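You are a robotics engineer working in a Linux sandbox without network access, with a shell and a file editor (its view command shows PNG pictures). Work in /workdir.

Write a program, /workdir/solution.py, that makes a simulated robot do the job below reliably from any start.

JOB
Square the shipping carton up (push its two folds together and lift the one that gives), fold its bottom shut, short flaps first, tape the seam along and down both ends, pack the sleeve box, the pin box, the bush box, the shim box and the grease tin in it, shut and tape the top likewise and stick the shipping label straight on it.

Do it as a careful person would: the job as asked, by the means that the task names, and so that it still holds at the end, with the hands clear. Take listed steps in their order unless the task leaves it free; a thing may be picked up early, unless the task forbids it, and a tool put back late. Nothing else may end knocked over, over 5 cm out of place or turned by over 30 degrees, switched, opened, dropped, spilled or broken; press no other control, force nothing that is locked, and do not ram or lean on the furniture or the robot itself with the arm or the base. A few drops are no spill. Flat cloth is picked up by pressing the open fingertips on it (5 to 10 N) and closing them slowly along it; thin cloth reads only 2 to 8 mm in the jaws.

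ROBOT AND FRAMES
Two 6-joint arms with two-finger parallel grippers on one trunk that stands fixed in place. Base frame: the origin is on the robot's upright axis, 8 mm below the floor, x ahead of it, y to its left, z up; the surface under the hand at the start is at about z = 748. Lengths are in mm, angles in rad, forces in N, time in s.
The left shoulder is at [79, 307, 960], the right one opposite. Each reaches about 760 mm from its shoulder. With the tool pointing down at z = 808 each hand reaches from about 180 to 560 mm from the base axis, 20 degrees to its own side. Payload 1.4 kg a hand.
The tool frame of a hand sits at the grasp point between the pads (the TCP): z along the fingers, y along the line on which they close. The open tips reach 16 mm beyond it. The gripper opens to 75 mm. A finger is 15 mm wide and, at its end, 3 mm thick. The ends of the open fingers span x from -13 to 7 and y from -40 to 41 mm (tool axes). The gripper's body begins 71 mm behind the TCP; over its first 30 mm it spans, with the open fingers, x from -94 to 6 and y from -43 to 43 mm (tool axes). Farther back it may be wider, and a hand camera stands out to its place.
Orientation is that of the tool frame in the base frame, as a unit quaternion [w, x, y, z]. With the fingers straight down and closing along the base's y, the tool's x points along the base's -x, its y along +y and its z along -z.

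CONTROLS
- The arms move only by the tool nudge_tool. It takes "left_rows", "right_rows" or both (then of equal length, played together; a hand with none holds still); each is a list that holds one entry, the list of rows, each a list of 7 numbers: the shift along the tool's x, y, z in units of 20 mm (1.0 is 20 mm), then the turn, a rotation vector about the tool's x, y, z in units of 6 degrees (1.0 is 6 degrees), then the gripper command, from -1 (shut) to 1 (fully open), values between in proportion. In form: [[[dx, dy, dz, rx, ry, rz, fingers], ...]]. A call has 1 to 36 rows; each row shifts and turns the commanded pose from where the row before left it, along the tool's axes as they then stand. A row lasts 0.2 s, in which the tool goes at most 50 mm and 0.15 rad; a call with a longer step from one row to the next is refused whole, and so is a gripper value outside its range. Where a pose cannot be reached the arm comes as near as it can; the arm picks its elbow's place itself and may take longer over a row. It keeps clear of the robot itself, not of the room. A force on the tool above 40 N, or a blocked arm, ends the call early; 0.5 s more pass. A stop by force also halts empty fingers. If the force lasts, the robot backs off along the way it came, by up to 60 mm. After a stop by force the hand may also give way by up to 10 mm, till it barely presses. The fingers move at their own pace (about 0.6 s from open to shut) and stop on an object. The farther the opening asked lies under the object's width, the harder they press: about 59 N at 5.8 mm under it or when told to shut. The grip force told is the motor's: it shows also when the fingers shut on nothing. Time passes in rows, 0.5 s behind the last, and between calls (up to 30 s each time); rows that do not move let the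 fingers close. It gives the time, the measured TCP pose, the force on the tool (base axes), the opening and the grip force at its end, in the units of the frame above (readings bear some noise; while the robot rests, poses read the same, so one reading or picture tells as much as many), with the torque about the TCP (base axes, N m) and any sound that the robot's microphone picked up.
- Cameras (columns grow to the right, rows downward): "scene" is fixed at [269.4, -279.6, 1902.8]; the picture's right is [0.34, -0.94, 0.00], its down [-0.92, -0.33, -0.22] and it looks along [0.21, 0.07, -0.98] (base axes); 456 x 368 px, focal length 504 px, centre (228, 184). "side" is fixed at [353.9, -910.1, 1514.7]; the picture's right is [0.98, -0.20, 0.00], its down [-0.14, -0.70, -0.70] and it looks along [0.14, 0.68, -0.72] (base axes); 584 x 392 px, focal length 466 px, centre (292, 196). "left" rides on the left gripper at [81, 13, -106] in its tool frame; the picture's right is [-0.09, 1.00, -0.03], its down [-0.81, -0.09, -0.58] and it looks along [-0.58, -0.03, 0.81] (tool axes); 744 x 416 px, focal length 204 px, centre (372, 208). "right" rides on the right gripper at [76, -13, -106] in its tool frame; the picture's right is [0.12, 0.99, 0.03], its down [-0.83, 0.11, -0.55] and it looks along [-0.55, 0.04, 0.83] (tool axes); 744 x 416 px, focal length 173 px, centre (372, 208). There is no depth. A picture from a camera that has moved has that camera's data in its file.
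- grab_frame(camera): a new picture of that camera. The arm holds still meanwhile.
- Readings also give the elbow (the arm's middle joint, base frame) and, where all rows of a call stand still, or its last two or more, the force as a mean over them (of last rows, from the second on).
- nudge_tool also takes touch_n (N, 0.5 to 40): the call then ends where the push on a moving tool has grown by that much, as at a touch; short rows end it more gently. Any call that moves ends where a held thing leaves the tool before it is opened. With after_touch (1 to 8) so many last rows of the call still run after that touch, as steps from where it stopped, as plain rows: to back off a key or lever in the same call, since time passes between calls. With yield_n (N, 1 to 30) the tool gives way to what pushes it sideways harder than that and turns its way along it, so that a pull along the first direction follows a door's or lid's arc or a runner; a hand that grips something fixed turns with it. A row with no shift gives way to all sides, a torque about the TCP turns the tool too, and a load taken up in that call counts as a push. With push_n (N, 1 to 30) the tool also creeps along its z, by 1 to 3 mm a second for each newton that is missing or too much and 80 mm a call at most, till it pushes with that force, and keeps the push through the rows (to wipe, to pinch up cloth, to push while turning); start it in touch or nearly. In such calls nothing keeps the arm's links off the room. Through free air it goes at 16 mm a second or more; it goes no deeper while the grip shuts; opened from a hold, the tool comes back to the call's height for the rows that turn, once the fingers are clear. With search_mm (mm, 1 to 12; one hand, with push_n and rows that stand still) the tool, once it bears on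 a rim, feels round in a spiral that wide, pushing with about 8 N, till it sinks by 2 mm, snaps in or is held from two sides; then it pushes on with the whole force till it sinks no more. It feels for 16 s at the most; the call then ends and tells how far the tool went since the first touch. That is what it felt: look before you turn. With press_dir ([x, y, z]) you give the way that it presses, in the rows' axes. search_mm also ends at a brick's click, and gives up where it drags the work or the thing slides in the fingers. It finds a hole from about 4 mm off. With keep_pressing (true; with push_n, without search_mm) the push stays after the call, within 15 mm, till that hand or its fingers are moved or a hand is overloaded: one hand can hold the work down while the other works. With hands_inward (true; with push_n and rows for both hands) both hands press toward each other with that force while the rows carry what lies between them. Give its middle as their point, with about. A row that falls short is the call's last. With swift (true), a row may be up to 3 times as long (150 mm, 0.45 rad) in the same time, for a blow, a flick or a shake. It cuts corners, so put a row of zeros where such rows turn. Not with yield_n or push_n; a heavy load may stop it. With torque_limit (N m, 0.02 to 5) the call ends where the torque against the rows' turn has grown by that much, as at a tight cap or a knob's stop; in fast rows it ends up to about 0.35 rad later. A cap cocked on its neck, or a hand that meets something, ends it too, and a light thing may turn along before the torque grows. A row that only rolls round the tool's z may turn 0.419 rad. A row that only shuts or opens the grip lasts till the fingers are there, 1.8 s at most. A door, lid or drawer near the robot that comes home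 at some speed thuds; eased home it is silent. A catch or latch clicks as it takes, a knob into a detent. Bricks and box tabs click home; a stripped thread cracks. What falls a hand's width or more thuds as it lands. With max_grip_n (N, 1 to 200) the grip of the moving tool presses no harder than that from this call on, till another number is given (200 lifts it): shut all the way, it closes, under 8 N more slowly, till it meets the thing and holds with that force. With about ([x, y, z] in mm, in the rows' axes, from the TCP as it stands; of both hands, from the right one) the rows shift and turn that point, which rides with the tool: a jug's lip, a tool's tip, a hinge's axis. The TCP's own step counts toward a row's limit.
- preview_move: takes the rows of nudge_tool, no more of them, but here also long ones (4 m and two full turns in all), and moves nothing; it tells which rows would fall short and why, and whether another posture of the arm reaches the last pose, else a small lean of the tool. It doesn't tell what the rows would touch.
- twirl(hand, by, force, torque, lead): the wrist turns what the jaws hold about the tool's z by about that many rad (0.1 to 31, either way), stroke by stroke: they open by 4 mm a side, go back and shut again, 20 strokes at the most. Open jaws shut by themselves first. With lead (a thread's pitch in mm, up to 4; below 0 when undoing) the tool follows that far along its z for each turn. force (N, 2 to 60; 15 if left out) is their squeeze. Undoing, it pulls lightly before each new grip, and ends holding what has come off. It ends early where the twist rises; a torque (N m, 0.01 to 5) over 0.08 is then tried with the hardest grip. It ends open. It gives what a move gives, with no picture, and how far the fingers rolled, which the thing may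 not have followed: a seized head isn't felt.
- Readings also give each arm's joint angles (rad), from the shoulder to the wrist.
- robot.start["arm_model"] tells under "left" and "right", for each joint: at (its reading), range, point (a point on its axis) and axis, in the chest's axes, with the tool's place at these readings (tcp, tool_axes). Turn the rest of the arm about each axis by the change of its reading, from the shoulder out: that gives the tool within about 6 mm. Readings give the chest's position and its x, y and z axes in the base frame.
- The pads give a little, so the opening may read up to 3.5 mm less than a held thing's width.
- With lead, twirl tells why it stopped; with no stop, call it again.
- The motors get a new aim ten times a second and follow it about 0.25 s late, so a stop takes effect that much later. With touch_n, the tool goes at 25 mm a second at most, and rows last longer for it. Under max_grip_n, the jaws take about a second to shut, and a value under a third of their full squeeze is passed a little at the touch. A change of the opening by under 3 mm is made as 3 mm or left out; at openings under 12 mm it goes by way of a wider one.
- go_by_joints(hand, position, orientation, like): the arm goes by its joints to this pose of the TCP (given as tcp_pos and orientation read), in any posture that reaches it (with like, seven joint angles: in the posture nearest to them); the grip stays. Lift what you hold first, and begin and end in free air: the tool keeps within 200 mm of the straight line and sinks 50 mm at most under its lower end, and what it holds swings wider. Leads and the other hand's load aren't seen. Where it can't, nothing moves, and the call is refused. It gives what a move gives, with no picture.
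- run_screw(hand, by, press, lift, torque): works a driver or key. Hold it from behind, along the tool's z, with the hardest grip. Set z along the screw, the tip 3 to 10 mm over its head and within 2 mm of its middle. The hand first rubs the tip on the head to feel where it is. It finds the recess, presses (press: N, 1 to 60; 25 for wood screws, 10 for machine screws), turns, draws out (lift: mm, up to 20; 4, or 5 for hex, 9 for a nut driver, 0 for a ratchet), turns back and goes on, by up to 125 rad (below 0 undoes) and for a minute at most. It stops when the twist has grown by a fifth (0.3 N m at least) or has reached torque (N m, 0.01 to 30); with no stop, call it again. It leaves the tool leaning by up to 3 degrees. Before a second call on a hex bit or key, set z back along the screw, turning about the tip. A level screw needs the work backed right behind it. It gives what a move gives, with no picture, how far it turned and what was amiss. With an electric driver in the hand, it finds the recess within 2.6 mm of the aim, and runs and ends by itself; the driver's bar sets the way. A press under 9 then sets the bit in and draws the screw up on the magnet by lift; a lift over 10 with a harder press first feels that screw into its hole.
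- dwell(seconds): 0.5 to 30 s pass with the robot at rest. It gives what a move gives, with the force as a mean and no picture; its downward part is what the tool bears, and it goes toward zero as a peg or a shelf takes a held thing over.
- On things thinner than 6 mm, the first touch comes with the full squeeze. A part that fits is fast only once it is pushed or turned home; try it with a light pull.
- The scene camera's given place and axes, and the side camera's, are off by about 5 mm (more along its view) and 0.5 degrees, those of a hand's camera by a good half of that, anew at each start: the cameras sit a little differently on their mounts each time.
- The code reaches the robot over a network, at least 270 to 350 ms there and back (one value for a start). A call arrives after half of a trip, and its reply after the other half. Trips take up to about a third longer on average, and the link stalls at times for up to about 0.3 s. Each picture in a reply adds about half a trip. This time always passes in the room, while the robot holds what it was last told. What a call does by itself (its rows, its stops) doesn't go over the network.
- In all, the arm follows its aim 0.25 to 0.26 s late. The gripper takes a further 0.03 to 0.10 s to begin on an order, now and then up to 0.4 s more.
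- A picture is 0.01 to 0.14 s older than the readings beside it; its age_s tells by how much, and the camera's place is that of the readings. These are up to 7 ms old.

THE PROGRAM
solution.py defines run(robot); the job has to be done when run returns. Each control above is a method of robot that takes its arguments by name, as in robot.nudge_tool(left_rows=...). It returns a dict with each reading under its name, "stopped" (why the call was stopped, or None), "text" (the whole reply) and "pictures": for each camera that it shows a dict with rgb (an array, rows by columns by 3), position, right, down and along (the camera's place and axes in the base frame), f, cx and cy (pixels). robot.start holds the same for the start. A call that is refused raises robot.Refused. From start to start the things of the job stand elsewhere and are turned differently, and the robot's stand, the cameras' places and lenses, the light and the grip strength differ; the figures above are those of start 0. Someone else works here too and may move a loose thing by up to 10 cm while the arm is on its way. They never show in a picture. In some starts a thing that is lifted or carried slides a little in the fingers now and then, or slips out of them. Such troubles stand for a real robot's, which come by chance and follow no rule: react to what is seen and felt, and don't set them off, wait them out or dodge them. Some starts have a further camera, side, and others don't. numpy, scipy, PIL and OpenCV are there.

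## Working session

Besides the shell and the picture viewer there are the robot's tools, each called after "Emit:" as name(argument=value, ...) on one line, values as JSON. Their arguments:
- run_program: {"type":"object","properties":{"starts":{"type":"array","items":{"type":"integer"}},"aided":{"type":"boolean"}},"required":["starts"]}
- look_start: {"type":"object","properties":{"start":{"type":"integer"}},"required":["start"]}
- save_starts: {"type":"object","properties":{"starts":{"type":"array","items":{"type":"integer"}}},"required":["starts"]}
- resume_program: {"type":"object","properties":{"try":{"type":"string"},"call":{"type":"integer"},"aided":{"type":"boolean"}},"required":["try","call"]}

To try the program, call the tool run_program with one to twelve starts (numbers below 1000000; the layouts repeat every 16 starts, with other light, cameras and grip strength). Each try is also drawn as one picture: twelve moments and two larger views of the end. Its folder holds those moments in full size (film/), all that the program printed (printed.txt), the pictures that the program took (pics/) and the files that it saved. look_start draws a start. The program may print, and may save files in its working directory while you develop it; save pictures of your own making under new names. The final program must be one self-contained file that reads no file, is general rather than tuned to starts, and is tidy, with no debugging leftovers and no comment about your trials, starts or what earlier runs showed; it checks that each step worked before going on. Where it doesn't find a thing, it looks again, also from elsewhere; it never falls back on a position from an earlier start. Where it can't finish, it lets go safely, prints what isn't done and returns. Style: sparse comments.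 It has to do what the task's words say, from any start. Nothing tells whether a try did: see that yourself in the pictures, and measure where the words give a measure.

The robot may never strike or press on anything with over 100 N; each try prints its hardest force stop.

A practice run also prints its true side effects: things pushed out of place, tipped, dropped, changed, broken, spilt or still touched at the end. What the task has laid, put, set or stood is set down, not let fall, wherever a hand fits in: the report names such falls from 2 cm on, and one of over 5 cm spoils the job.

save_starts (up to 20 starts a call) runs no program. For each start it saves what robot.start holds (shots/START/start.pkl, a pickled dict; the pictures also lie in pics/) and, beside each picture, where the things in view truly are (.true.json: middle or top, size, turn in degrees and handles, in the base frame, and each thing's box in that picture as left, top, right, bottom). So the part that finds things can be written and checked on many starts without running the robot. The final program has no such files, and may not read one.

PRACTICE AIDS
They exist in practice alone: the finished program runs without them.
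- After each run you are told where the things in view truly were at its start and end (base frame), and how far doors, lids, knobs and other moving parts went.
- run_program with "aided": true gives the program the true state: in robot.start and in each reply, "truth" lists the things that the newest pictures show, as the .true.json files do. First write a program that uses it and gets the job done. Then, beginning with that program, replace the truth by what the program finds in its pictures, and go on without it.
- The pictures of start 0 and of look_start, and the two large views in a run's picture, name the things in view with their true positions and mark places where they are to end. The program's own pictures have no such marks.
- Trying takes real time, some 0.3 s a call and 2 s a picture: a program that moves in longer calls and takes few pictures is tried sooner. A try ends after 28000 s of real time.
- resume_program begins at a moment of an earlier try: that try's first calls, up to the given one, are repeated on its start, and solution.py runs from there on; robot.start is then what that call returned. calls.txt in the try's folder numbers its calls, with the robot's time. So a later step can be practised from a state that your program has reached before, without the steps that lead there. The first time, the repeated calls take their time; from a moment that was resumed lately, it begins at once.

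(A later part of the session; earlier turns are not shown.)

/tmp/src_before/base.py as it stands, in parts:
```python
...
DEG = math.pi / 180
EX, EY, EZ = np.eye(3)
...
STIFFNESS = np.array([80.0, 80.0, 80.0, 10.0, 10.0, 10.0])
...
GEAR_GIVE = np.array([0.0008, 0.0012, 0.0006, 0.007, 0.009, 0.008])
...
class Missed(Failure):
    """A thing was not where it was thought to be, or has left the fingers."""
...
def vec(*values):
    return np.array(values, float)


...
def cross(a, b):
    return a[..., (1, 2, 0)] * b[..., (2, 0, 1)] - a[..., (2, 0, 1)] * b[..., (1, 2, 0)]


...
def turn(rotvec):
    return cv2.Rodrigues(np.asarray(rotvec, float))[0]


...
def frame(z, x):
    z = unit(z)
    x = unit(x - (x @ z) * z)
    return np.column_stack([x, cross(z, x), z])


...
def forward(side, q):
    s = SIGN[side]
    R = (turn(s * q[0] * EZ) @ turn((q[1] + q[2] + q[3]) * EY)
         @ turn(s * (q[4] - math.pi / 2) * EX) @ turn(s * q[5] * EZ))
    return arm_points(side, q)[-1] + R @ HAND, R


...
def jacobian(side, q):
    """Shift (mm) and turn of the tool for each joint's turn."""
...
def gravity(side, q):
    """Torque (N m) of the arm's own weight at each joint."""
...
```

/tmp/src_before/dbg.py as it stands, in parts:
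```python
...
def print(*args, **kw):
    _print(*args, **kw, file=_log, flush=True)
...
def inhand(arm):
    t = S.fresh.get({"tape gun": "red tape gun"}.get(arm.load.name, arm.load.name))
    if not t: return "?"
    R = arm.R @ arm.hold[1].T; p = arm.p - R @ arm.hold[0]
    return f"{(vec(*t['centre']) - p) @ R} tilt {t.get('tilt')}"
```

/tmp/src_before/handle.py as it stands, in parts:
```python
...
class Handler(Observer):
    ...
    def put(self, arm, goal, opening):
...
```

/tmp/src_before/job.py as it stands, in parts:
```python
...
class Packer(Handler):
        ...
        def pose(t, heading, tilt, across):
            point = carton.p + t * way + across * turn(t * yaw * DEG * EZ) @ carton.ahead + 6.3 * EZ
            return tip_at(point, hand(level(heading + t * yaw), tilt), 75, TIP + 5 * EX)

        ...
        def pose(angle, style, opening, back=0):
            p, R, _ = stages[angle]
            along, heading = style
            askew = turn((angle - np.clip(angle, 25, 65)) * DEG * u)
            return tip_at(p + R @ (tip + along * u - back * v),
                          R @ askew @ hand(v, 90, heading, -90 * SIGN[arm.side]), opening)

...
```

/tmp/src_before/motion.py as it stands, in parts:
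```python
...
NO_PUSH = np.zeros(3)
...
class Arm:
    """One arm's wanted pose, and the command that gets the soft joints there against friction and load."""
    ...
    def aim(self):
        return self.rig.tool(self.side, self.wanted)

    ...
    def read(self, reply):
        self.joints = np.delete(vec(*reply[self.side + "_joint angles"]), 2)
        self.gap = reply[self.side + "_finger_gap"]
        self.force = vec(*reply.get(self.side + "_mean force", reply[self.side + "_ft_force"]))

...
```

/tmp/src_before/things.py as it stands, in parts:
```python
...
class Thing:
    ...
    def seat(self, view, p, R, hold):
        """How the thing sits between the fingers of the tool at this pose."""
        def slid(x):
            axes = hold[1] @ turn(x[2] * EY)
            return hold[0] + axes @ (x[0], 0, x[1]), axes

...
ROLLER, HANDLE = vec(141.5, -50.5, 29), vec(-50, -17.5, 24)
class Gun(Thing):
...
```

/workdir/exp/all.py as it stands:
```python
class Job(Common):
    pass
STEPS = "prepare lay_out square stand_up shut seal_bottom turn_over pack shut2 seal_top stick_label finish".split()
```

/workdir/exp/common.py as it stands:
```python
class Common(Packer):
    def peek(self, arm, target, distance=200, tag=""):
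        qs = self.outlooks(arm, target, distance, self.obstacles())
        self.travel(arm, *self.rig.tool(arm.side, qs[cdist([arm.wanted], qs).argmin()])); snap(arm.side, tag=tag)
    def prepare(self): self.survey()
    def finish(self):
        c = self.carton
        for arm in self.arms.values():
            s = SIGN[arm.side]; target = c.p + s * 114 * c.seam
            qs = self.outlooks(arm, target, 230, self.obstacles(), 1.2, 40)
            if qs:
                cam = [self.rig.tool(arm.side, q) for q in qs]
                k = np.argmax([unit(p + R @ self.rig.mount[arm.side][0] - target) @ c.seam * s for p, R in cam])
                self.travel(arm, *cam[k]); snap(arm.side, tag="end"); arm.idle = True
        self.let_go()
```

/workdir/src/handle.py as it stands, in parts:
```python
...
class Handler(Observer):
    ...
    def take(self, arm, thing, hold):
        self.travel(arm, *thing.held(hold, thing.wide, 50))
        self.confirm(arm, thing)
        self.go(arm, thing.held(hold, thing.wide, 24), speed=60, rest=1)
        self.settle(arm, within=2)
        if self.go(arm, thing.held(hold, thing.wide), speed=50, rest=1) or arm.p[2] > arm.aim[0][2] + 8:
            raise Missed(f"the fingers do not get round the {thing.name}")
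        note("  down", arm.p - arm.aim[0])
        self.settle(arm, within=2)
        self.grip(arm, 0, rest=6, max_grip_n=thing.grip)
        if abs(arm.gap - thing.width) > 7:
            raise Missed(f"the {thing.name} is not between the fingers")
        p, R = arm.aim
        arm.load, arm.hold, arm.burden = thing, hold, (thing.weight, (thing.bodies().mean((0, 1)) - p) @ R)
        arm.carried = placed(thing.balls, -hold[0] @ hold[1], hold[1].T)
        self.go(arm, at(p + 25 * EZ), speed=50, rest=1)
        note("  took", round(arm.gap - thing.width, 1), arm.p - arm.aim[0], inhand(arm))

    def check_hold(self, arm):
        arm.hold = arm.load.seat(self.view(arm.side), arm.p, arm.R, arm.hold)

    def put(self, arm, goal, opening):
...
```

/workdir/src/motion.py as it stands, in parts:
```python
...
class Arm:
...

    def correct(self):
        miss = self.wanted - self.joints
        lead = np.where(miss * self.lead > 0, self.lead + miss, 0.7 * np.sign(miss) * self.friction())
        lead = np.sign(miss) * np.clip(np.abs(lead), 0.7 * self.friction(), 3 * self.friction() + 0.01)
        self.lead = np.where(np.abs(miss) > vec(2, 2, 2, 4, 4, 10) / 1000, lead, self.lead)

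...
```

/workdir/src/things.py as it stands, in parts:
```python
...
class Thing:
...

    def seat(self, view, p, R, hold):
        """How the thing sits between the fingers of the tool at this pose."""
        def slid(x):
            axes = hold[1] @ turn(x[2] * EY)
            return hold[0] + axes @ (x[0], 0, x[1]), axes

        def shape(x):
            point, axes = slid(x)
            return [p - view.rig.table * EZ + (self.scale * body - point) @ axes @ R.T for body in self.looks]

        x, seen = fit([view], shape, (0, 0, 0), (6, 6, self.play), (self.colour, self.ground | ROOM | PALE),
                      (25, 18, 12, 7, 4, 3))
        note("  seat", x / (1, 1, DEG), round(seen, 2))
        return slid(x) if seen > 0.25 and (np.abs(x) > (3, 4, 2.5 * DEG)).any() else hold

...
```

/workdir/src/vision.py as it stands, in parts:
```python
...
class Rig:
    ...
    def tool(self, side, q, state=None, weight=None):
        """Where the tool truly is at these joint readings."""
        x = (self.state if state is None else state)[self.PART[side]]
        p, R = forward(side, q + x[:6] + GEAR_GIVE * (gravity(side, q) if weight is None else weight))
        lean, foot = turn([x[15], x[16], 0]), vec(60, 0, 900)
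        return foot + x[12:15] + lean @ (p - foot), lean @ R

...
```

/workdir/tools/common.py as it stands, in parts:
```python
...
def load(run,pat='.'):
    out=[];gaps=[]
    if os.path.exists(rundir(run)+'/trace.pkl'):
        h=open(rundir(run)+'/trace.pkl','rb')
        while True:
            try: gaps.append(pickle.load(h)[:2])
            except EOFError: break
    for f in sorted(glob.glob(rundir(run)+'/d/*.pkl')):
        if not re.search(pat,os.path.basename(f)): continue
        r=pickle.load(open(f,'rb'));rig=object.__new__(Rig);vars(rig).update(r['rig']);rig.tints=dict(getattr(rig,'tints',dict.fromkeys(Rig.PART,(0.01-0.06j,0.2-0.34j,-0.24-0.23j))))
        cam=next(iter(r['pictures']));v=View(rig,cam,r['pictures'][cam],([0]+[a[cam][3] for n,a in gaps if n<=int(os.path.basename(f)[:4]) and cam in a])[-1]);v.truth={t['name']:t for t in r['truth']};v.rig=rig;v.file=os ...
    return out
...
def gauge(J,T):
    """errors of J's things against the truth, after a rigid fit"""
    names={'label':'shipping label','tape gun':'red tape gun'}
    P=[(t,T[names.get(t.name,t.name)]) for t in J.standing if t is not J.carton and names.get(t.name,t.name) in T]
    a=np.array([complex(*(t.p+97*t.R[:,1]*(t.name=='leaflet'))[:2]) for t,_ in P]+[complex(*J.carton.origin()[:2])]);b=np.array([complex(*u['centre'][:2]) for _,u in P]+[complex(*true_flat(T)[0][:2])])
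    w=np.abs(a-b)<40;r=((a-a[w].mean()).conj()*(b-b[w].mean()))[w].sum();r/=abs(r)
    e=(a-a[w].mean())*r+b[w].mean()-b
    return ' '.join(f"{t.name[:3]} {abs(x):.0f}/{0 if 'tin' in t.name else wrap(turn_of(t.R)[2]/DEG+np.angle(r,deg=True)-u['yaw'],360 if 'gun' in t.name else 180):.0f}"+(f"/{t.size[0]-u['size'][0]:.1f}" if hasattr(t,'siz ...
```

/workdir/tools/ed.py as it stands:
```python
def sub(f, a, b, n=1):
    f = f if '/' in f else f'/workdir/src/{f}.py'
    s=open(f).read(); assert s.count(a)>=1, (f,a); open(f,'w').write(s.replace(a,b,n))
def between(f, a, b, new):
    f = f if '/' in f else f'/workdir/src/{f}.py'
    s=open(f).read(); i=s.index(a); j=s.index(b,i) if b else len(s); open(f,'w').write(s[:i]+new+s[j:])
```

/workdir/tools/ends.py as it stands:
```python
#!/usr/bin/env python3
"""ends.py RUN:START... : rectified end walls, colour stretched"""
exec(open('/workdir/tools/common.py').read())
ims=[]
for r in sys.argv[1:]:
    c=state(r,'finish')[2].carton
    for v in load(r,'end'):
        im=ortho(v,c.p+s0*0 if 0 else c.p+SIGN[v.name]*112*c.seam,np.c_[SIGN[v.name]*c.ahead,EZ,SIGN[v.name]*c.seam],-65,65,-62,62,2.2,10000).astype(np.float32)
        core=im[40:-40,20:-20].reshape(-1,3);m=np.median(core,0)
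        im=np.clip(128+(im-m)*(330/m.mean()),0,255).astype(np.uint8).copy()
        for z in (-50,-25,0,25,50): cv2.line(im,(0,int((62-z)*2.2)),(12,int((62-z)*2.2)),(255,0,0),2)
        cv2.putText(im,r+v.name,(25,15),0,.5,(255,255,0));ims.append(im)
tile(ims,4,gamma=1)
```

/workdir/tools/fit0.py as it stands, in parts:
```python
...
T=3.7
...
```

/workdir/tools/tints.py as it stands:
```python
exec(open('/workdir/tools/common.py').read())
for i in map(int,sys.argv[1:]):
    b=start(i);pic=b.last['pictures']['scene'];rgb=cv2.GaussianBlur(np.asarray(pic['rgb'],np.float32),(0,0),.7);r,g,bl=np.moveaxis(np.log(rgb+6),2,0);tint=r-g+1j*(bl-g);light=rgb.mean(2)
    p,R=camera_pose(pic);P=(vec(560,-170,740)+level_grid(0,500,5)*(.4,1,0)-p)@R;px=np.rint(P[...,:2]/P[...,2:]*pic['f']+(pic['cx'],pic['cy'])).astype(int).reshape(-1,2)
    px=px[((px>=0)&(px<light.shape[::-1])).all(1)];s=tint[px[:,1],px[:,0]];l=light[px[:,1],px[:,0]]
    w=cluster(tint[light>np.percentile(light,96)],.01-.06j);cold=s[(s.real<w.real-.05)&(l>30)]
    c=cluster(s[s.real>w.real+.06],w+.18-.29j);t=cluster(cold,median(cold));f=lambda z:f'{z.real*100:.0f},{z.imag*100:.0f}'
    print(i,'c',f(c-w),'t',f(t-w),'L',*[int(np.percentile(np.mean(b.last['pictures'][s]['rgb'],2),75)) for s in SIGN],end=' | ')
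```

```bash
cd /workdir && python3 tools/tints.py $(seq 5000 5019); echo; cat > /tmp/e.py <<'E'
exec(open('/workdir/tools/ed.py').read())
sub('things','''    def seat(self, view, p, R, hold):
        """How the thing sits between the fingers of the tool at this pose."""
''','''    def seat(self, view, p, R, hold):
        """How well the thing is seen, and how it sits, between the fingers of the tool at this pose."""
''')
sub('things','return slid(x) if seen > 0.25','return seen, slid(x) if seen > 0.25')
E
python3 /tmp/e.py; cat > /tmp/t3.py <<'E'
exec(open('/workdir/tools/common.py').read())
note=lambda *a:0
res=[]
for d in sorted(glob.glob('/workdir/runs/10[0-2]*'))+glob.glob('/workdir/runs/089_start35'):
    a=os.path.basename(d).replace('_start',':')
    h=open(d+'/trace.pkl','rb');ns=[]
    while True:
        try: n,arms,tr=pickle.load(h)
        except EOFError: break
        if 'right' in arms and 20<arms['right'][3]<23: ns.append(n+1)
    for v in load(a,'^('+'|'.join('%04d'%n for n in ns)+')_right') if ns else []:
        p,R=v.rig.tool('right',v.joints)
        if not 20<v.opening<23 or p[2]>v.rig.table+90: continue
        t=v.truth.get('red tape gun')
        if not t: continue
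        G=turn(t['yaw']*DEG*EZ);G=frame(EZ,np.sign(cross(R[:,1],EZ)@G[:,0])*cross(R[:,1],EZ)) if abs(R[2,1])<.1 else G
        g=Gun();o=[]
        for up in (-42,-28,-14,0,14,28,42):
            seen,hold=g.seat(v,p,R,(HANDLE+up*EZ,G.T@R));o.append(f'{seen*100:.0f}/{hold[0][2]-HANDLE[2]:.0f}')
        print(a,v.file[:4],*o)
E
OMP_NUM_THREADS=1 python3 /tmp/t3.py | awk 'NR%2==0 || /089/'
```

```text
5000 c 17,-39 t -23,-13 L 93 98 | 5001 c 28,-34 t -24,-34 L 81 97 | 5002 c 23,-31 t -18,-16 L 97 120 | 5003 c 18,-43 t -23,-8 L 108 122 | 5004 c 18,-29 t -30,-23 L 92 99 | 5005 c 18,-37 t -25,-13 L 82 80 | 5006 c 23,-38 t -30,-22 L 87 105 | 5007 c 17,-26 t -24,-2 L 113 117 | 5008 c 15,-35 t -22,-10 L 85 107 | 5009 c 15,-30 t -22,-10 L 107 124 | 5010 c 23,-28 t -19,-11 L 99 103 | 5011 c 27,-28 t -11,-17 L 96 120 | 5012 c 23,-36 t -20,-19 L 97 108 | 5013 c 15,-37 t -18,-24 L 107 118 | 5014 c 17,-40 t -23,-18 L 107 100 | 5015 c 20,-23 t -24,-24 L 92 84 | 5016 c 17,-39 t -24,-17 L 94 107 | 5017 c 21,-24 t -23,-22 L 103 131 | 5018 c 16,-29 t -22,-5 L 83 109 | 5019 c 25,-35 t -28,-19 L 74 85 | 
100:69 0261 14/-42 39/-13 38/-11 43/1 44/2 38/5 31/31
100:69 0666 10/-42 17/-28 19/-14 41/0 41/3 39/21 39/36
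100:80 0286 2/-42 1/-28 35/-2 53/3 39/7 25/20 26/21
100:80 0784 45/-2 48/-2 50/-3 46/8 47/9 15/28 13/42
100:82 0238 52/-11 49/-10 56/-5 57/-3 58/-2 54/-1 43/7
100:84 0255 0/-42 0/-28 56/5 50/5 53/5 56/12 58/12
100:84 0767 11/-42 45/4 44/5 43/5 44/6 47/6 47/7
100:87 0072 12/-42 16/-28 42/-6 65/0 63/5 48/4 41/18
100:87 0274 70/-2 71/-2 71/-1 70/0 68/1 68/2 64/5
100:87 0694 22/-42 31/-22 57/1 53/0 54/3 54/4 47/16
101:83 0317 36/-11 42/-4 43/-3 42/0 43/0 4/28 3/42
101:86 0190 5/-42 13/-28 59/-1 59/0 55/0 34/5 38/43
101:86 0680 24/-42 55/-10 56/-7 54/-6 45/9 45/20 43/31
101:90 0100 10/-42 11/-28 48/1 54/0 54/2 52/2 40/10
101:92 0370 16/-42 39/-11 44/-3 51/0 51/3 38/22 38/31
101:92 0783 2/-42 16/-28 39/2 40/4 44/8 37/19 31/33
101:94 0085 3/-42 2/-28 25/-4 23/0 29/4 32/5 4/42
101:94 0315 54/-11 53/-10 56/-10 62/0 63/-1 44/22 40/31
101:94 0798 53/-15 51/-15 62/-6 63/-5 62/-4 41/22 40/32
101:94 0928 50/-14 52/-13 52/-12 62/0 58/-3 43/22 42/32
102:109 0328 40/-9 43/-4 49/-3 49/0 49/0 7/28 13/42
102:109 0721 8/-42 10/-28 27/-6 50/3 46/8 48/28 46/33
102:83 0307 35/-11 39/-6 44/-1 42/0 44/3 43/4 3/42
102:90 0110 16/-42 10/-28 36/-1 39/0 43/1 33/9 21/42
102:90 0321 33/-18 48/-7 48/-6 51/-5 51/-4 4/28 12/42
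102:94 0081 12/-42 10/-28 29/-3 23/0 32/1 19/28 20/42
102:94 0325 56/-9 59/-8 59/-8 59/-3 63/-0 61/4 39/30
102:94 0775 17/-42 10/-28 59/1 58/0 54/1 52/2 55/2
089:35 0257 2/-42 10/-28 41/-1 45/-0 42/0 26/27 26/41
089:35 0316 37/-6 40/-5 46/-3 47/0 44/5 8/28 8/42
```

```bash
cd /workdir && cat > /tmp/e.py <<'E'
exec(open('/workdir/tools/ed.py').read())
sub('things','''        """How well the thing is seen, and how it sits, between the fingers of the tool at this pose."""
''','''        """How the thing sits between the fingers of the tool at this pose."""
''')
sub('things','return seen, slid(x) if seen > 0.25','return slid(x) if seen > 0.25')
E
python3 /tmp/e.py; cat > /tmp/t4.py <<'E'
exec(open('/workdir/tools/common.py').read())
res=[]
for d in sorted(glob.glob('/workdir/runs/10[0-2]*')+glob.glob('/workdir/runs/09[1-9]*')):
    h=open(d+'/trace.pkl','rb');prev=[60,60]
    while True:
        try: n,arms,tr=pickle.load(h)
        except EOFError: break
        if 'right' not in arms: continue
        q,w,push,gap=arms['right']
        if 20<gap<23 and 20<prev[-1]<23 and prev[-2]>50:
            p,R=forward('right',w);t=tr.get('red tape gun')
            if t:
                G=turn(t['yaw']*DEG*EZ);c=G@(np.array(Gun.shape).mean((0,1))-HANDLE)
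                s=np.r_[4.1*EZ,cross(c,4.1*EZ)]@jacobian('right',w)/1000*(1/STIFFNESS+GEAR_GIVE)
                fr=(vec(5,4,4,7,7,9)+vec(0,1.9,1.7,5,22,0)*np.abs(gravity('right',w)))/1000
                res.append(((q-w)@s/(s@s),((q-w)/fr)@(s/fr)/((s/fr)@(s/fr)),(forward('right',q)[0]-p)[2]))
        prev.append(gap)
res=np.array(res)*(100,100,1);print(len(res))
for k in range(3): print(np.sort(res[:,k])[[0,1,len(res)//2,-5,-4,-3,-2,-1]])
E
python3 /tmp/t4.py
```

```text
128
[-15.8 -13.9   4.5  25.3  28.5  29.1  33.2  80.2]
[-23.5 -14.5   6.   30.9  32.3  34.   47.9  77.1]
[-6.9 -6.5 -0.9  6.8  7.   7.8  7.8 15.6]
```

```bash
cd /workdir && cat > /tmp/e.py <<'E'
exec(open('/workdir/tools/ed.py').read())
sub('motion','''    def correct(self):''','''    def relief(self):
        """The share of the load's weight that the arm does not bear."""
        strain = self.strain(self.wanted, self.aim[1], NO_PUSH)
        return (self.joints - self.wanted) @ strain / (strain @ strain)

    def correct(self):''')
sub('handle','''arm.p - arm.aim[0], inhand(arm))
''','''arm.p - arm.aim[0], inhand(arm))
        if thing is self.gun and arm.relief() > 0.53:
            self.put(arm, thing, thing.wide)
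            raise Missed(f"the {thing.name} has slid in the fingers")
''')
E
python3 /tmp/e.py; ./build.py exp/all.py 102:97 shut
```

```text
resume try 102_start97 call 216
```

```bash
cd /workdir && ./build.py exp/all.py && timeout 500 ./dry.py 1 | tail -3
```

```text
1 BU site[76.  11.9 -2.1]0.65 sli TA squ squ sta fol4 fol mov tap TA site[  5.1 -51.8   0.4]0.7 mov mov sta6 pac2 SL5 pac3 pac6 pac6 BU pac4 SH fol fol hol3 mov6 tap TA sti 409c 1160s cpu65
```

Emit:
run_program(starts=[97,104,5011,5001,5003,5007], aided=true)

```text
start 97: the program ran to its end; ended at 1857 s after 825 calls; force stops 0; side effects: none; picture: runs/104_start97/film.png
truly, at the start (base frame, mm): shipping carton middle [389.0, -196.0, 737.0], turned -102.0 degrees; sleeve box middle [451.0, 171.0, 749.0], turned -138.0 degrees; shipping carton inside top [347.0, -187.0, 814.0], turned -102.0 degrees; pin box middle [298.0, 66.0, 749.0], turned 98.0 degrees; bush box middle [386.0, -1.0, 751.0], turned -170.0 degrees; shim box middle [313.0, 209.0, 748.0], turned -15.0 degrees; grease tin middle [382.0, 96.0, 751.0], turned -1.0 degrees; shipping label middle [517.0, 45.0, 810.0], turned -87.0 degrees; shipping carton left bottom flap middle [315.0, -145.0, 744.0], turned to 0.0 degrees (shut 90.0, open 0.0); shipping carton left wall middle [396.0, -161.0, 744.0], turned to 2.0 degrees (shut 90.0, open 0.0); shipping carton front bottom flap middle [304.0, -178.0, 737.0], turned to 0.0 degrees (shut 90.0, open 0.0); shipping carton left top flap middle [477.0, -178.0, 744.0], turned to 0.0 degrees (shut 90.0, open 0.0); shipping carton front top flap middle [473.0, -213.0, 737.0], turned to 0.0 degrees (shut 90.0, open 0.0); shipping carton back wall middle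 [358.0, -342.0, 746.0], turned to 178.0 degrees (shut 90.0, open 0.0); shipping carton back bottom flap middle [274.0, -325.0, 746.0], turned to 0.0 degrees (shut 90.0, open 0.0); shipping carton right bottom flap middle [271.0, -360.0, 740.0], turned to -0.0 degrees (shut 90.0, open 0.0)
truly, at the end (base frame, mm): shipping carton middle [519.0, -151.0, 785.0], turned -49.0 degrees; sleeve box middle [435.0, -170.0, 756.0], turned -49.0 degrees; shipping carton inside top [460.0, -201.0, 743.0], turned -49.0 degrees; pin box middle [495.0, -239.0, 757.0], turned -48.0 degrees; bush box middle [427.0, -162.0, 787.0], turned 132.0 degrees; shim box middle [503.0, -247.0, 784.0], turned 132.0 degrees; grease tin middle [466.0, -206.0, 786.0], turned -38.0 degrees; shipping label middle [490.0, -179.0, 836.0], turned -140.0 degrees; shipping carton back top flap middle [432.0, -228.0, 833.0], turned to 90.1 degrees (shut 90.0, open 0.0); shipping carton back wall middle [403.0, -253.0, 785.0], turned to 90.7 degrees (shut 90.0, open 0.0); red tape gun middle [395.0, -575.0, 764.0], turned 24.0 degrees; shipping carton right top flap middle [509.0, -258.0, 829.0], turned to 90.0 degrees (shut 90.0, open 0.0); shipping carton left top flap middle [413.0, -146.0, 829.0], turned to 90.0 degrees (shut 90.0, open 0.0); shipping carton right wall middle [534.0, -287.0, 785.0], turned to 89.3 degrees (shut 90.0, open 0.0); shipping carton back bottom flap middle [432.0, -228.0, 737.0], turned to 90.0 degrees (shut 90.0, open 0.0); shipping carton front top flap middle [490.0, -176.0, 833.0], turned to 90.3 degrees (shut 90.0, open 0.0)
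truly, parts that move: shipping carton left bottom flap turns from 90 (shut) to 0 (open) degrees: 0 at the start, 0 to 151.7 on the way, 89.7 at the end; shipping carton left wall turns from 90 (shut) to 0 (open) degrees: 2 at the start, 2 to 122.5 on the way, 89.3 at the end; shipping carton front bottom flap turns from 90 (shut) to 0 (open) degrees: 0 at the start, 0 to 90.4 on the way, 90 at the end; shipping carton left top flap turns from 90 (shut) to 0 (open) degrees: 0 at the start, -1 to 107.8 on the way, 90 at the end; shipping carton front top flap turns from 90 (shut) to 0 (open) degrees: 0 at the start, -0.3 to 90.3 on the way, 90.3 at the end; shipping carton back wall turns from 90 (shut) to 0 (open) degrees: 178 at the start, 45 to 178 on the way, 90.7 at the end; shipping carton back bottom flap turns from 90 (shut) to 0 (open) degrees: 0 at the start, -1.8 to 90.4 on the way, 90 at the end; shipping carton right bottom flap turns from 90 (shut) to 0 (open) degrees: -0 at the start, -1.2 to 149.5 on the way, 89.7 at the end

start 104: the program ran to its end; ended at 1921 s after 874 calls; force stops 0; side effects: none; picture: runs/104_start104/film.png
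truly, at the start (base frame, mm): sleeve box middle [582.0, 61.0, 757.0], turned 64.0 degrees; shipping carton inside top [488.0, -92.0, 822.0], turned -105.0 degrees; pin box middle [452.0, 152.0, 757.0], turned 93.0 degrees; bush box middle [462.0, 59.0, 759.0], turned -179.0 degrees; shim box middle [529.0, 276.0, 756.0], turned 32.0 degrees; grease tin middle [654.0, 263.0, 759.0], turned 18.0 degrees; shipping label middle [732.0, 102.0, 819.0], turned -60.0 degrees; shipping carton front bottom flap middle [445.0, -81.0, 745.0], turned to 0.0 degrees (shut 90.0, open 0.0); shipping carton back bottom flap middle [406.0, -226.0, 754.0], turned to 0.0 degrees (shut 90.0, open 0.0); shipping carton left bottom flap middle [458.0, -48.0, 752.0], turned to 0.0 degrees (shut 90.0, open 0.0); shipping carton right bottom flap middle [401.0, -261.0, 748.0], turned to -0.0 degrees (shut 90.0, open 0.0); shipping carton back wall middle [490.0, -248.0, 754.0], turned to 178.0 degrees (shut 90.0, open 0.0); shipping carton left wall middle [538.0, -69.0, 752.0], turned to 2.0 degrees (shut 90.0, open 0.0); shipping carton front top flap middle [612.0, -126.0, 745.0], turned to 0.0 degrees (shut 90.0, open 0.0); shipping carton left top flap middle [617.0, -91.0, 752.0], turned to 0.0 degrees (shut 90.0, open 0.0); shipping carton back top flap middle [573.0, -271.0, 754.0], turned to 0.0 degrees (shut 90.0, open 0.0)
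truly, at the end (base frame, mm): shipping carton middle [524.0, -161.0, 793.0], turned -51.0 degrees; sleeve box middle [436.0, -179.0, 764.0], turned -51.0 degrees; shipping carton inside top [465.0, -210.0, 751.0], turned -51.0 degrees; bush box middle [423.0, -164.0, 794.0], turned 129.0 degrees; shim box middle [501.0, -260.0, 791.0], turned -51.0 degrees; grease tin middle [466.0, -214.0, 794.0], turned 125.0 degrees; shipping label middle [487.0, -195.0, 843.0], turned -141.0 degrees; shipping carton back wall middle [405.0, -258.0, 793.0], turned to 90.0 degrees (shut 90.0, open 0.0); shipping carton back top flap middle [435.0, -234.0, 841.0], turned to 90.2 degrees (shut 90.0, open 0.0); shipping carton right top flap middle [512.0, -267.0, 838.0], turned to 90.0 degrees (shut 90.0, open 0.0); shipping carton left top flap middle [418.0, -153.0, 838.0], turned to 90.0 degrees (shut 90.0, open 0.0); shipping carton back bottom flap middle [435.0, -234.0, 745.0], turned to 90.0 degrees (shut 90.0, open 0.0); shipping carton front top flap middle [495.0, -185.0, 841.0], turned to 90.3 degrees (shut 90.0, open 0.0); shipping carton left wall middle [394.0, -123.0, 793.0], turned to 90.0 degrees (shut 90.0, open 0.0); shipping carton left bottom flap middle [418.0, -153.0, 749.0], turned to 89.7 degrees (shut 90.0, open 0.0); shipping carton front bottom flap middle [495.0, -185.0, 745.0], turned to 90.0 degrees (shut 90.0, open 0.0)
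truly, parts that move: shipping carton front bottom flap turns from 90 (shut) to 0 (open) degrees: 0 at the start, 0 to 90.5 on the way, 90 at the end; shipping carton back bottom flap turns from 90 (shut) to 0 (open) degrees: 0 at the start, -2.1 to 90.5 on the way, 90 at the end; shipping carton left bottom flap turns from 90 (shut) to 0 (open) degrees: 0 at the start, 0 to 150.7 on the way, 89.7 at the end; shipping carton right bottom flap turns from 90 (shut) to 0 (open) degrees: -0 at the start, -0 to 155.4 on the way, 89.7 at the end; shipping carton back wall turns from 90 (shut) to 0 (open) degrees: 178 at the start, 45 to 178 on the way, 90 at the end; shipping carton left wall turns from 90 (shut) to 0 (open) degrees: 2 at the start, 2 to 135 on the way, 90 at the end; shipping carton front top flap turns from 90 (shut) to 0 (open) degrees: 0 at the start, -0.5 to 90.3 on the way, 90.3 at the end; shipping carton left top flap turns from 90 (shut) to 0 (open) degrees: 0 at the start, -0.4 to 110 on the way, 90 at the end

start 5011: the program ran to its end; ended at 1850 s after 824 calls; force stops 0; side effects: none; picture: runs/104_start5011/film.png
truly, at the start (base frame, mm): shipping carton middle [473.0, -289.0, 747.0], turned -96.0 degrees; sleeve box middle [374.0, -108.0, 758.0], turned 51.0 degrees; shipping carton inside top [432.0, -285.0, 824.0], turned -96.0 degrees; pin box middle [400.0, 45.0, 758.0], turned 171.0 degrees; bush box middle [559.0, 116.0, 760.0], turned -34.0 degrees; shim box middle [371.0, 155.0, 757.0], turned -122.0 degrees; grease tin middle [493.0, 13.0, 760.0], turned -44.0 degrees; shipping label middle [621.0, -55.0, 820.0], turned -68.0 degrees; shipping carton left bottom flap middle [395.0, -246.0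, 753.0], turned to 0.0 degrees (shut 90.0, open 0.0); shipping carton front bottom flap middle [388.0, -280.0, 747.0], turned to 0.0 degrees (shut 90.0, open 0.0); shipping carton back bottom flap middle [373.0, -429.0, 756.0], turned to 0.0 degrees (shut 90.0, open 0.0); shipping carton left wall middle [477.0, -254.0, 753.0], turned to 2.0 degrees (shut 90.0, open 0.0); shipping carton right bottom flap middle [373.0, -465.0, 750.0], turned to -0.0 degrees (shut 90.0, open 0.0); shipping carton back wall middle [459.0, -438.0, 756.0], turned to 178.0 degrees (shut 90.0, open 0.0); shipping carton left top flap middle [559.0, -262.0, 753.0], turned to 0.0 degrees (shut 90.0, open 0.0); shipping carton right wall middle [455.0, -473.0, 750.0], turned to 2.0 degrees (shut 90.0, open 0.0)
truly, at the end (base frame, mm): shipping carton middle [523.0, -210.0, 795.0], turned -49.0 degrees; sleeve box middle [436.0, -230.0, 765.0], turned 129.0 degrees; shipping carton inside top [465.0, -260.0, 753.0], turned -49.0 degrees; pin box middle [496.0, -293.0, 765.0], turned 132.0 degrees; bush box middle [425.0, -218.0, 793.0], turned 129.0 degrees; shim box middle [500.0, -301.0, 790.0], turned 131.0 degrees; grease tin middle [462.0, -263.0, 793.0], turned 107.0 degrees; shipping label middle [491.0, -244.0, 845.0], turned -139.0 degrees; shipping carton back top flap middle [438.0, -288.0, 843.0], turned to 90.2 degrees (shut 90.0, open 0.0); shipping carton back wall middle [409.0, -313.0, 795.0], turned to 91.3 degrees (shut 90.0, open 0.0); shipping carton right top flap middle [514.0, -318.0, 839.0], turned to 90.0 degrees (shut 90.0, open 0.0); shipping carton left top flap middle [418.0, -206.0, 839.0], turned to 90.0 degrees (shut 90.0, open 0.0); shipping carton front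 top flap middle [494.0, -235.0, 843.0], turned to 90.3 degrees (shut 90.0, open 0.0); shipping carton back bottom flap middle [438.0, -288.0, 747.0], turned to 90.0 degrees (shut 90.0, open 0.0); shipping carton right wall middle [539.0, -346.0, 795.0], turned to 88.7 degrees (shut 90.0, open 0.0); shipping carton left wall middle [393.0, -177.0, 795.0], turned to 88.7 degrees (shut 90.0, open 0.0)
truly, parts that move: shipping carton left bottom flap turns from 90 (shut) to 0 (open) degrees: 0 at the start, -0.1 to 152.4 on the way, 89.7 at the end; shipping carton front bottom flap turns from 90 (shut) to 0 (open) degrees: 0 at the start, 0 to 90.3 on the way, 90 at the end; shipping carton back bottom flap turns from 90 (shut) to 0 (open) degrees: 0 at the start, -0.7 to 90.4 on the way, 90 at the end; shipping carton left wall turns from 90 (shut) to 0 (open) degrees: 2 at the start, 2 to 92.4 on the way, 88.7 at the end; shipping carton right bottom flap turns from 90 (shut) to 0 (open) degrees: -0 at the start, -0 to 151.5 on the way, 89.7 at the end; shipping carton back wall turns from 90 (shut) to 0 (open) degrees: 178 at the start, 45 to 178 on the way, 91.3 at the end; shipping carton left top flap turns from 90 (shut) to 0 (open) degrees: 0 at the start, -1.4 to 107.9 on the way, 90 at the end; shipping carton right wall turns from 90 (shut) to 0 (open) degrees: 2 at the start, 2 to 135 on the way, 88.7 at the end

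start 5001: the program ran to its end; ended at 1864 s after 817 calls; force stops 0; side effects: none; picture: runs/104_start5001/film.png
truly, at the start (base frame, mm): shipping carton middle [510.0, -198.0, 742.0], turned -76.0 degrees; sleeve box middle [391.0, 7.0, 754.0], turned 149.0 degrees; shipping carton inside top [470.0, -209.0, 819.0], turned -76.0 degrees; pin box middle [339.0, 101.0, 754.0], turned -10.0 degrees; bush box middle [364.0, 198.0, 756.0], turned 12.0 degrees; shim box middle [470.0, 105.0, 753.0], turned -93.0 degrees; grease tin middle [489.0, -14.0, 756.0], turned -78.0 degrees; shipping label middle [579.0, 40.0, 816.0], turned -74.0 degrees; shipping carton left bottom flap middle [422.0, -184.0, 749.0], turned to 0.0 degrees (shut 90.0, open 0.0); shipping carton front bottom flap middle [427.0, -219.0, 742.0], turned to 0.0 degrees (shut 90.0, open 0.0); shipping carton left wall middle [502.0, -164.0, 749.0], turned to 2.0 degrees (shut 90.0, open 0.0); shipping carton back bottom flap middle [463.0, -365.0, 751.0], turned to 0.0 degrees (shut 90.0, open 0.0); shipping carton back wall middle [547.0, -344.0, 751.0], turned to 178.0 degrees (shut 90.0, open 0.0); shipping carton left top flap middle [582.0, -144.0, 749.0], turned to 0.0 degrees (shut 90.0, open 0.0); shipping carton front top flap middle [594.0, -177.0, 742.0], turned to 0.0 degrees (shut 90.0, open 0.0); label feeder middle [604.0, 47.0, 778.0], turned -74.0 degrees
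truly, at the end (base frame, mm): shipping carton middle [521.0, -160.0, 790.0], turned -51.0 degrees; sleeve box middle [436.0, -182.0, 761.0], turned 132.0 degrees; shipping carton inside top [461.0, -208.0, 748.0], turned -51.0 degrees; pin box middle [497.0, -245.0, 761.0], turned -48.0 degrees; bush box middle [433.0, -172.0, 791.0], turned -48.0 degrees; grease tin middle [470.0, -215.0, 790.0], turned -55.0 degrees; shipping label middle [482.0, -191.0, 840.0], turned -141.0 degrees; shipping carton back top flap middle [432.0, -234.0, 838.0], turned to 90.2 degrees (shut 90.0, open 0.0); shipping carton back wall middle [402.0, -258.0, 790.0], turned to 90.6 degrees (shut 90.0, open 0.0); shipping carton right top flap middle [508.0, -266.0, 835.0], turned to 90.0 degrees (shut 90.0, open 0.0); shipping carton left top flap middle [415.0, -151.0, 835.0], turned to 90.0 degrees (shut 90.0, open 0.0); shipping carton back bottom flap middle [432.0, -234.0, 742.0], turned to 90.0 degrees (shut 90.0, open 0.0); shipping carton front top flap middle [491.0, -184.0, 838.0], turned to 90.3 degrees (shut 90.0, open 0.0); red tape gun middle [563.0, -527.0, 769.0], turned 39.0 degrees; shipping carton left wall middle [391.0, -122.0, 790.0], turned to 89.4 degrees (shut 90.0, open 0.0); shipping carton left bottom flap middle [415.0, -151.0, 746.0], turned to 89.7 degrees (shut 90.0, open 0.0)
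truly, parts that move: shipping carton left bottom flap turns from 90 (shut) to 0 (open) degrees: 0 at the start, 0 to 151.3 on the way, 89.7 at the end; shipping carton front bottom flap turns from 90 (shut) to 0 (open) degrees: 0 at the start, 0 to 90.2 on the way, 90 at the end; shipping carton left wall turns from 90 (shut) to 0 (open) degrees: 2 at the start, 2 to 135 on the way, 89.4 at the end; shipping carton back bottom flap turns from 90 (shut) to 0 (open) degrees: 0 at the start, -1.7 to 90.4 on the way, 90 at the end; shipping carton back wall turns from 90 (shut) to 0 (open) degrees: 178 at the start, 45 to 178 on the way, 90.6 at the end; shipping carton left top flap turns from 90 (shut) to 0 (open) degrees: 0 at the start, 0 to 102.5 on the way, 90 at the end; shipping carton front top flap turns from 90 (shut) to 0 (open) degrees: 0 at the start, -1.2 to 90.3 on the way, 90.3 at the end; shipping carton right bottom flap turns from 90 (shut) to 0 (open) degrees: -0 at the start, -2.6 to 151.9 on the way, 89.7 at the end

start 5003: the program ran to its end; ended at 1906 s after 825 calls; force stops 0; side effects: none; picture: runs/104_start5003/film.png
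truly, at the start (base frame, mm): shipping carton middle [452.0, -324.0, 736.0], turned -99.0 degrees; sleeve box middle [344.0, -115.0, 748.0], turned -22.0 degrees; shipping carton inside top [411.0, -317.0, 813.0], turned -99.0 degrees; pin box middle [356.0, -5.0, 748.0], turned -13.0 degrees; bush box middle [387.0, 83.0, 750.0], turned 176.0 degrees; shim box middle [513.0, 121.0, 747.0], turned 78.0 degrees; grease tin middle [465.0, -124.0, 750.0], turned -170.0 degrees; shipping label middle [613.0, -49.0, 809.0], turned -95.0 degrees; shipping carton left bottom flap middle [377.0, -276.0, 743.0], turned to 0.0 degrees (shut 90.0, open 0.0); shipping carton front bottom flap middle [367.0, -310.0, 736.0], turned to 0.0 degrees (shut 90.0, open 0.0); shipping carton left wall middle [458.0, -289.0, 743.0], turned to 2.0 degrees (shut 90.0, open 0.0); shipping carton back bottom flap middle [343.0, -457.0, 745.0], turned to 0.0 degrees (shut 90.0, open 0.0); shipping carton left top flap middle [539.0, -303.0, 743.0], turned to 0.0 degrees (shut 90.0, open 0.0); shipping carton right bottom flap middle [341.0, -493.0, 739.0], turned to -0.0 degrees (shut 90.0, open 0.0); shipping carton back wall middle [428.0, -472.0, 745.0], turned to 178.0 degrees (shut 90.0, open 0.0); shipping carton front top flap middle [538.0, -338.0, 736.0], turned to 0.0 degrees (shut 90.0, open 0.0)
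truly, at the end (base frame, mm): shipping carton middle [531.0, -203.0, 784.0], turned -51.0 degrees; sleeve box middle [440.0, -216.0, 755.0], turned 129.0 degrees; shipping carton inside top [471.0, -251.0, 742.0], turned -51.0 degrees; pin box middle [503.0, -291.0, 755.0], turned 130.0 degrees; bush box middle [424.0, -194.0, 785.0], turned -51.0 degrees; shim box middle [502.0, -297.0, 782.0], turned -50.0 degrees; grease tin middle [465.0, -247.0, 784.0], turned 3.0 degrees; shipping label middle [494.0, -230.0, 834.0], turned -142.0 degrees; shipping carton back top flap middle [442.0, -277.0, 832.0], turned to 90.1 degrees (shut 90.0, open 0.0); shipping carton back wall middle [412.0, -301.0, 784.0], turned to 90.6 degrees (shut 90.0, open 0.0); shipping carton right top flap middle [517.0, -309.0, 828.0], turned to 90.0 degrees (shut 90.0, open 0.0); shipping carton left top flap middle [425.0, -194.0, 828.0], turned to 90.0 degrees (shut 90.0, open 0.0); shipping carton front top flap middle [501.0, -227.0, 832.0], turned to 90.3 degrees (shut 90.0, open 0.0); shipping carton back bottom flap middle [442.0, -277.0, 736.0], turned to 90.0 degrees (shut 90.0, open 0.0); shipping carton right wall middle [541.0, -339.0, 784.0], turned to 89.4 degrees (shut 90.0, open 0.0); shipping carton left wall middle [401.0, -165.0, 784.0], turned to 89.4 degrees (shut 90.0, open 0.0)
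truly, parts that move: shipping carton left bottom flap turns from 90 (shut) to 0 (open) degrees: 0 at the start, 0 to 153 on the way, 89.7 at the end; shipping carton front bottom flap turns from 90 (shut) to 0 (open) degrees: 0 at the start, 0 to 90.4 on the way, 90 at the end; shipping carton left wall turns from 90 (shut) to 0 (open) degrees: 2 at the start, 2 to 92.4 on the way, 89.4 at the end; shipping carton back bottom flap turns from 90 (shut) to 0 (open) degrees: 0 at the start, -0.2 to 90.4 on the way, 90 at the end; shipping carton left top flap turns from 90 (shut) to 0 (open) degrees: 0 at the start, -4.2 to 110 on the way, 90 at the end; shipping carton right bottom flap turns from 90 (shut) to 0 (open) degrees: -0 at the start, -0 to 149.4 on the way, 89.7 at the end; shipping carton back wall turns from 90 (shut) to 0 (open) degrees: 178 at the start, 45 to 178 on the way, 90.6 at the end; shipping carton front top flap turns from 90 (shut) to 0 (open) degrees: 0 at the start, 0 to 90.3 on the way, 90.3 at the end

start 5007: the program ran to its end; ended at 1831 s after 798 calls; force stops 0; side effects: none; picture: runs/104_start5007/film.png
truly, at the start (base frame, mm): sleeve box middle [316.0, -39.0, 753.0], turned -126.0 degrees; shipping carton inside top [467.0, -161.0, 816.0], turned -105.0 degrees; pin box middle [378.0, 89.0, 753.0], turned 8.0 degrees; bush box middle [392.0, 238.0, 755.0], turned -2.0 degrees; shim box middle [538.0, 181.0, 751.0], turned -29.0 degrees; grease tin middle [413.0, 13.0, 753.0], turned 114.0 degrees; shipping label middle [561.0, 33.0, 813.0], turned -92.0 degrees; shipping carton front bottom flap middle [425.0, -150.0, 739.0], turned to 0.0 degrees (shut 90.0, open 0.0); shipping carton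 back bottom flap middle [386.0, -295.0, 748.0], turned to 0.0 degrees (shut 90.0, open 0.0); shipping carton left bottom flap middle [437.0, -117.0, 746.0], turned to 0.0 degrees (shut 90.0, open 0.0); shipping carton right bottom flap middle [381.0, -330.0, 742.0], turned to -0.0 degrees (shut 90.0, open 0.0); shipping carton back wall middle [470.0, -317.0, 748.0], turned to 178.0 degrees (shut 90.0, open 0.0); shipping carton left wall middle [517.0, -138.0, 746.0], turned to 2.0 degrees (shut 90.0, open 0.0); shipping carton right wall middle [461.0, -351.0, 742.0], turned to 2.0 degrees (shut 90.0, open 0.0); shipping carton front top flap middle [592.0, -194.0, 739.0], turned to 0.0 degrees (shut 90.0, open 0.0); shipping carton back top flap middle [553.0, -339.0, 748.0], turned to 0.0 degrees (shut 90.0, open 0.0)
truly, at the end (base frame, mm): shipping carton middle [507.0, -165.0, 787.0], turned -51.0 degrees; sleeve box middle [415.0, -176.0, 760.0], turned -51.0 degrees; shipping carton inside top [448.0, -214.0, 745.0], turned -51.0 degrees; pin box middle [488.0, -262.0, 760.0], turned 129.0 degrees; bush box middle [407.0, -157.0, 792.0], turned 129.0 degrees; shim box middle [477.0, -261.0, 789.0], turned 127.0 degrees; grease tin middle [442.0, -208.0, 790.0], turned 66.0 degrees; shipping label middle [475.0, -191.0, 838.0], turned -141.0 degrees; shipping carton back top flap middle [417.0, -238.0, 835.0], turned to 90.1 degrees (shut 90.0, open 0.0); shipping carton back wall middle [388.0, -262.0, 787.0], turned to 90.0 degrees (shut 90.0, open 0.0); shipping carton right top flap middle [494.0, -271.0, 832.0], turned to 89.9 degrees (shut 90.0, open 0.0); shipping carton left top flap middle [401.0, -157.0, 832.0], turned to 89.9 degrees (shut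 90.0, open 0.0); shipping carton right wall middle [518.0, -300.0, 787.0], turned to 90.0 degrees (shut 90.0, open 0.0); shipping carton back bottom flap middle [417.0, -238.0, 739.0], turned to 90.0 degrees (shut 90.0, open 0.0); shipping carton front top flap middle [477.0, -189.0, 835.0], turned to 90.2 degrees (shut 90.0, open 0.0); shipping carton right bottom flap middle [494.0, -271.0, 743.0], turned to 89.7 degrees (shut 90.0, open 0.0)
truly, parts that move: shipping carton front bottom flap turns from 90 (shut) to 0 (open) degrees: 0 at the start, 0 to 90.4 on the way, 90 at the end; shipping carton back bottom flap turns from 90 (shut) to 0 (open) degrees: 0 at the start, -0.9 to 90.5 on the way, 90 at the end; shipping carton left bottom flap turns from 90 (shut) to 0 (open) degrees: 0 at the start, 0 to 153.7 on the way, 89.7 at the end; shipping carton right bottom flap turns from 90 (shut) to 0 (open) degrees: -0 at the start, -2.1 to 149.7 on the way, 89.7 at the end; shipping carton back wall turns from 90 (shut) to 0 (open) degrees: 178 at the start, 45 to 178 on the way, 90 at the end; shipping carton left wall turns from 90 (shut) to 0 (open) degrees: 2 at the start, 2 to 92.4 on the way, 90 at the end; shipping carton right wall turns from 90 (shut) to 0 (open) degrees: 2 at the start, 2 to 135 on the way, 90 at the end; shipping carton front top flap turns from 90 (shut) to 0 (open) degrees: 0 at the start, -0.1 to 90.3 on the way, 90.2 at the end
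```

```bash
cd /workdir; grep -E 'MISSED|FAIL|SHORT|STOP|ASTRAY|SLIPPED|^label|again' runs/104_start*/log.txt | sed 's/runs.104_start//; s/.log.txt//' | cut -c1-110; python3 tools/ends.py 104:97 104:104 104:5011 104:5001 104:5003 104:5007
```

```text
104:STOP 99 stopped in row 5 (left hand): the held thing left the tool; the commanded pose is now the measured
104:MISSED the sleeve box has slipped out of the fingers
104:MISSED the tape gun has moved
104:MISSED the sleeve box has moved
104:label 0.82 [ -4.9  -3.8 -99.9] 1.2
5001:MISSED the tape does not hold
5001:label 0.82 [ -4.9   2.3 -99.9] -0.0
5003:STOP 90 stopped in row 5 (left hand): the held thing left the tool; the commanded pose is now the measure
5003:MISSED the pin box has slipped out of the fingers
5003:MISSED the grease tin has moved
5003:MISSED the tape gun has moved
5003:label 0.71 [  -2.3    2.8 -100.2] 1.0
5007:STOP 81 stopped in row 5 (left hand): the held thing left the tool; the commanded pose is now the measure
5007:MISSED the sleeve box has slipped out of the fingers
5007:STOP 688 stopped in row 5 (right hand): the held thing left the tool; the commanded pose is now the measu
5007:MISSED the tape gun has slipped out of the fingers
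5007:label 0.78 [   3.4    1.3 -101. ] -0.4
5011:label 0.8 [ -1.8  -2.8 -99.9] 0.2
97:STOP 61 stopped in row 4 (left hand): the held thing left the tool; the commanded pose is now the measured 
97:MISSED the bush box has slipped out of the fingers
97:STOP 272 stopped in row 5 (right hand): the held thing left the tool; the commanded pose is now the measure
97:MISSED the tape gun has slipped out of the fingers
97:MISSED the grease tin has moved
97:STOP 568 stopped in row 4 (right hand): the held thing left the tool; the commanded pose is now the measure
97:MISSED the shim box has slipped out of the fingers
97:STOP 586 stopped in row 4 (right hand): the held thing left the tool; the commanded pose is now the measure
97:MISSED the shim box has slipped out of the fingers
97:STOP 713 stopped in row 5 (right hand): the held thing left the tool; the commanded pose is now the measure
97:MISSED the tape gun has slipped out of the fingers
97:label 0.74 [   4.2    0.2 -100.5] -0.0
```

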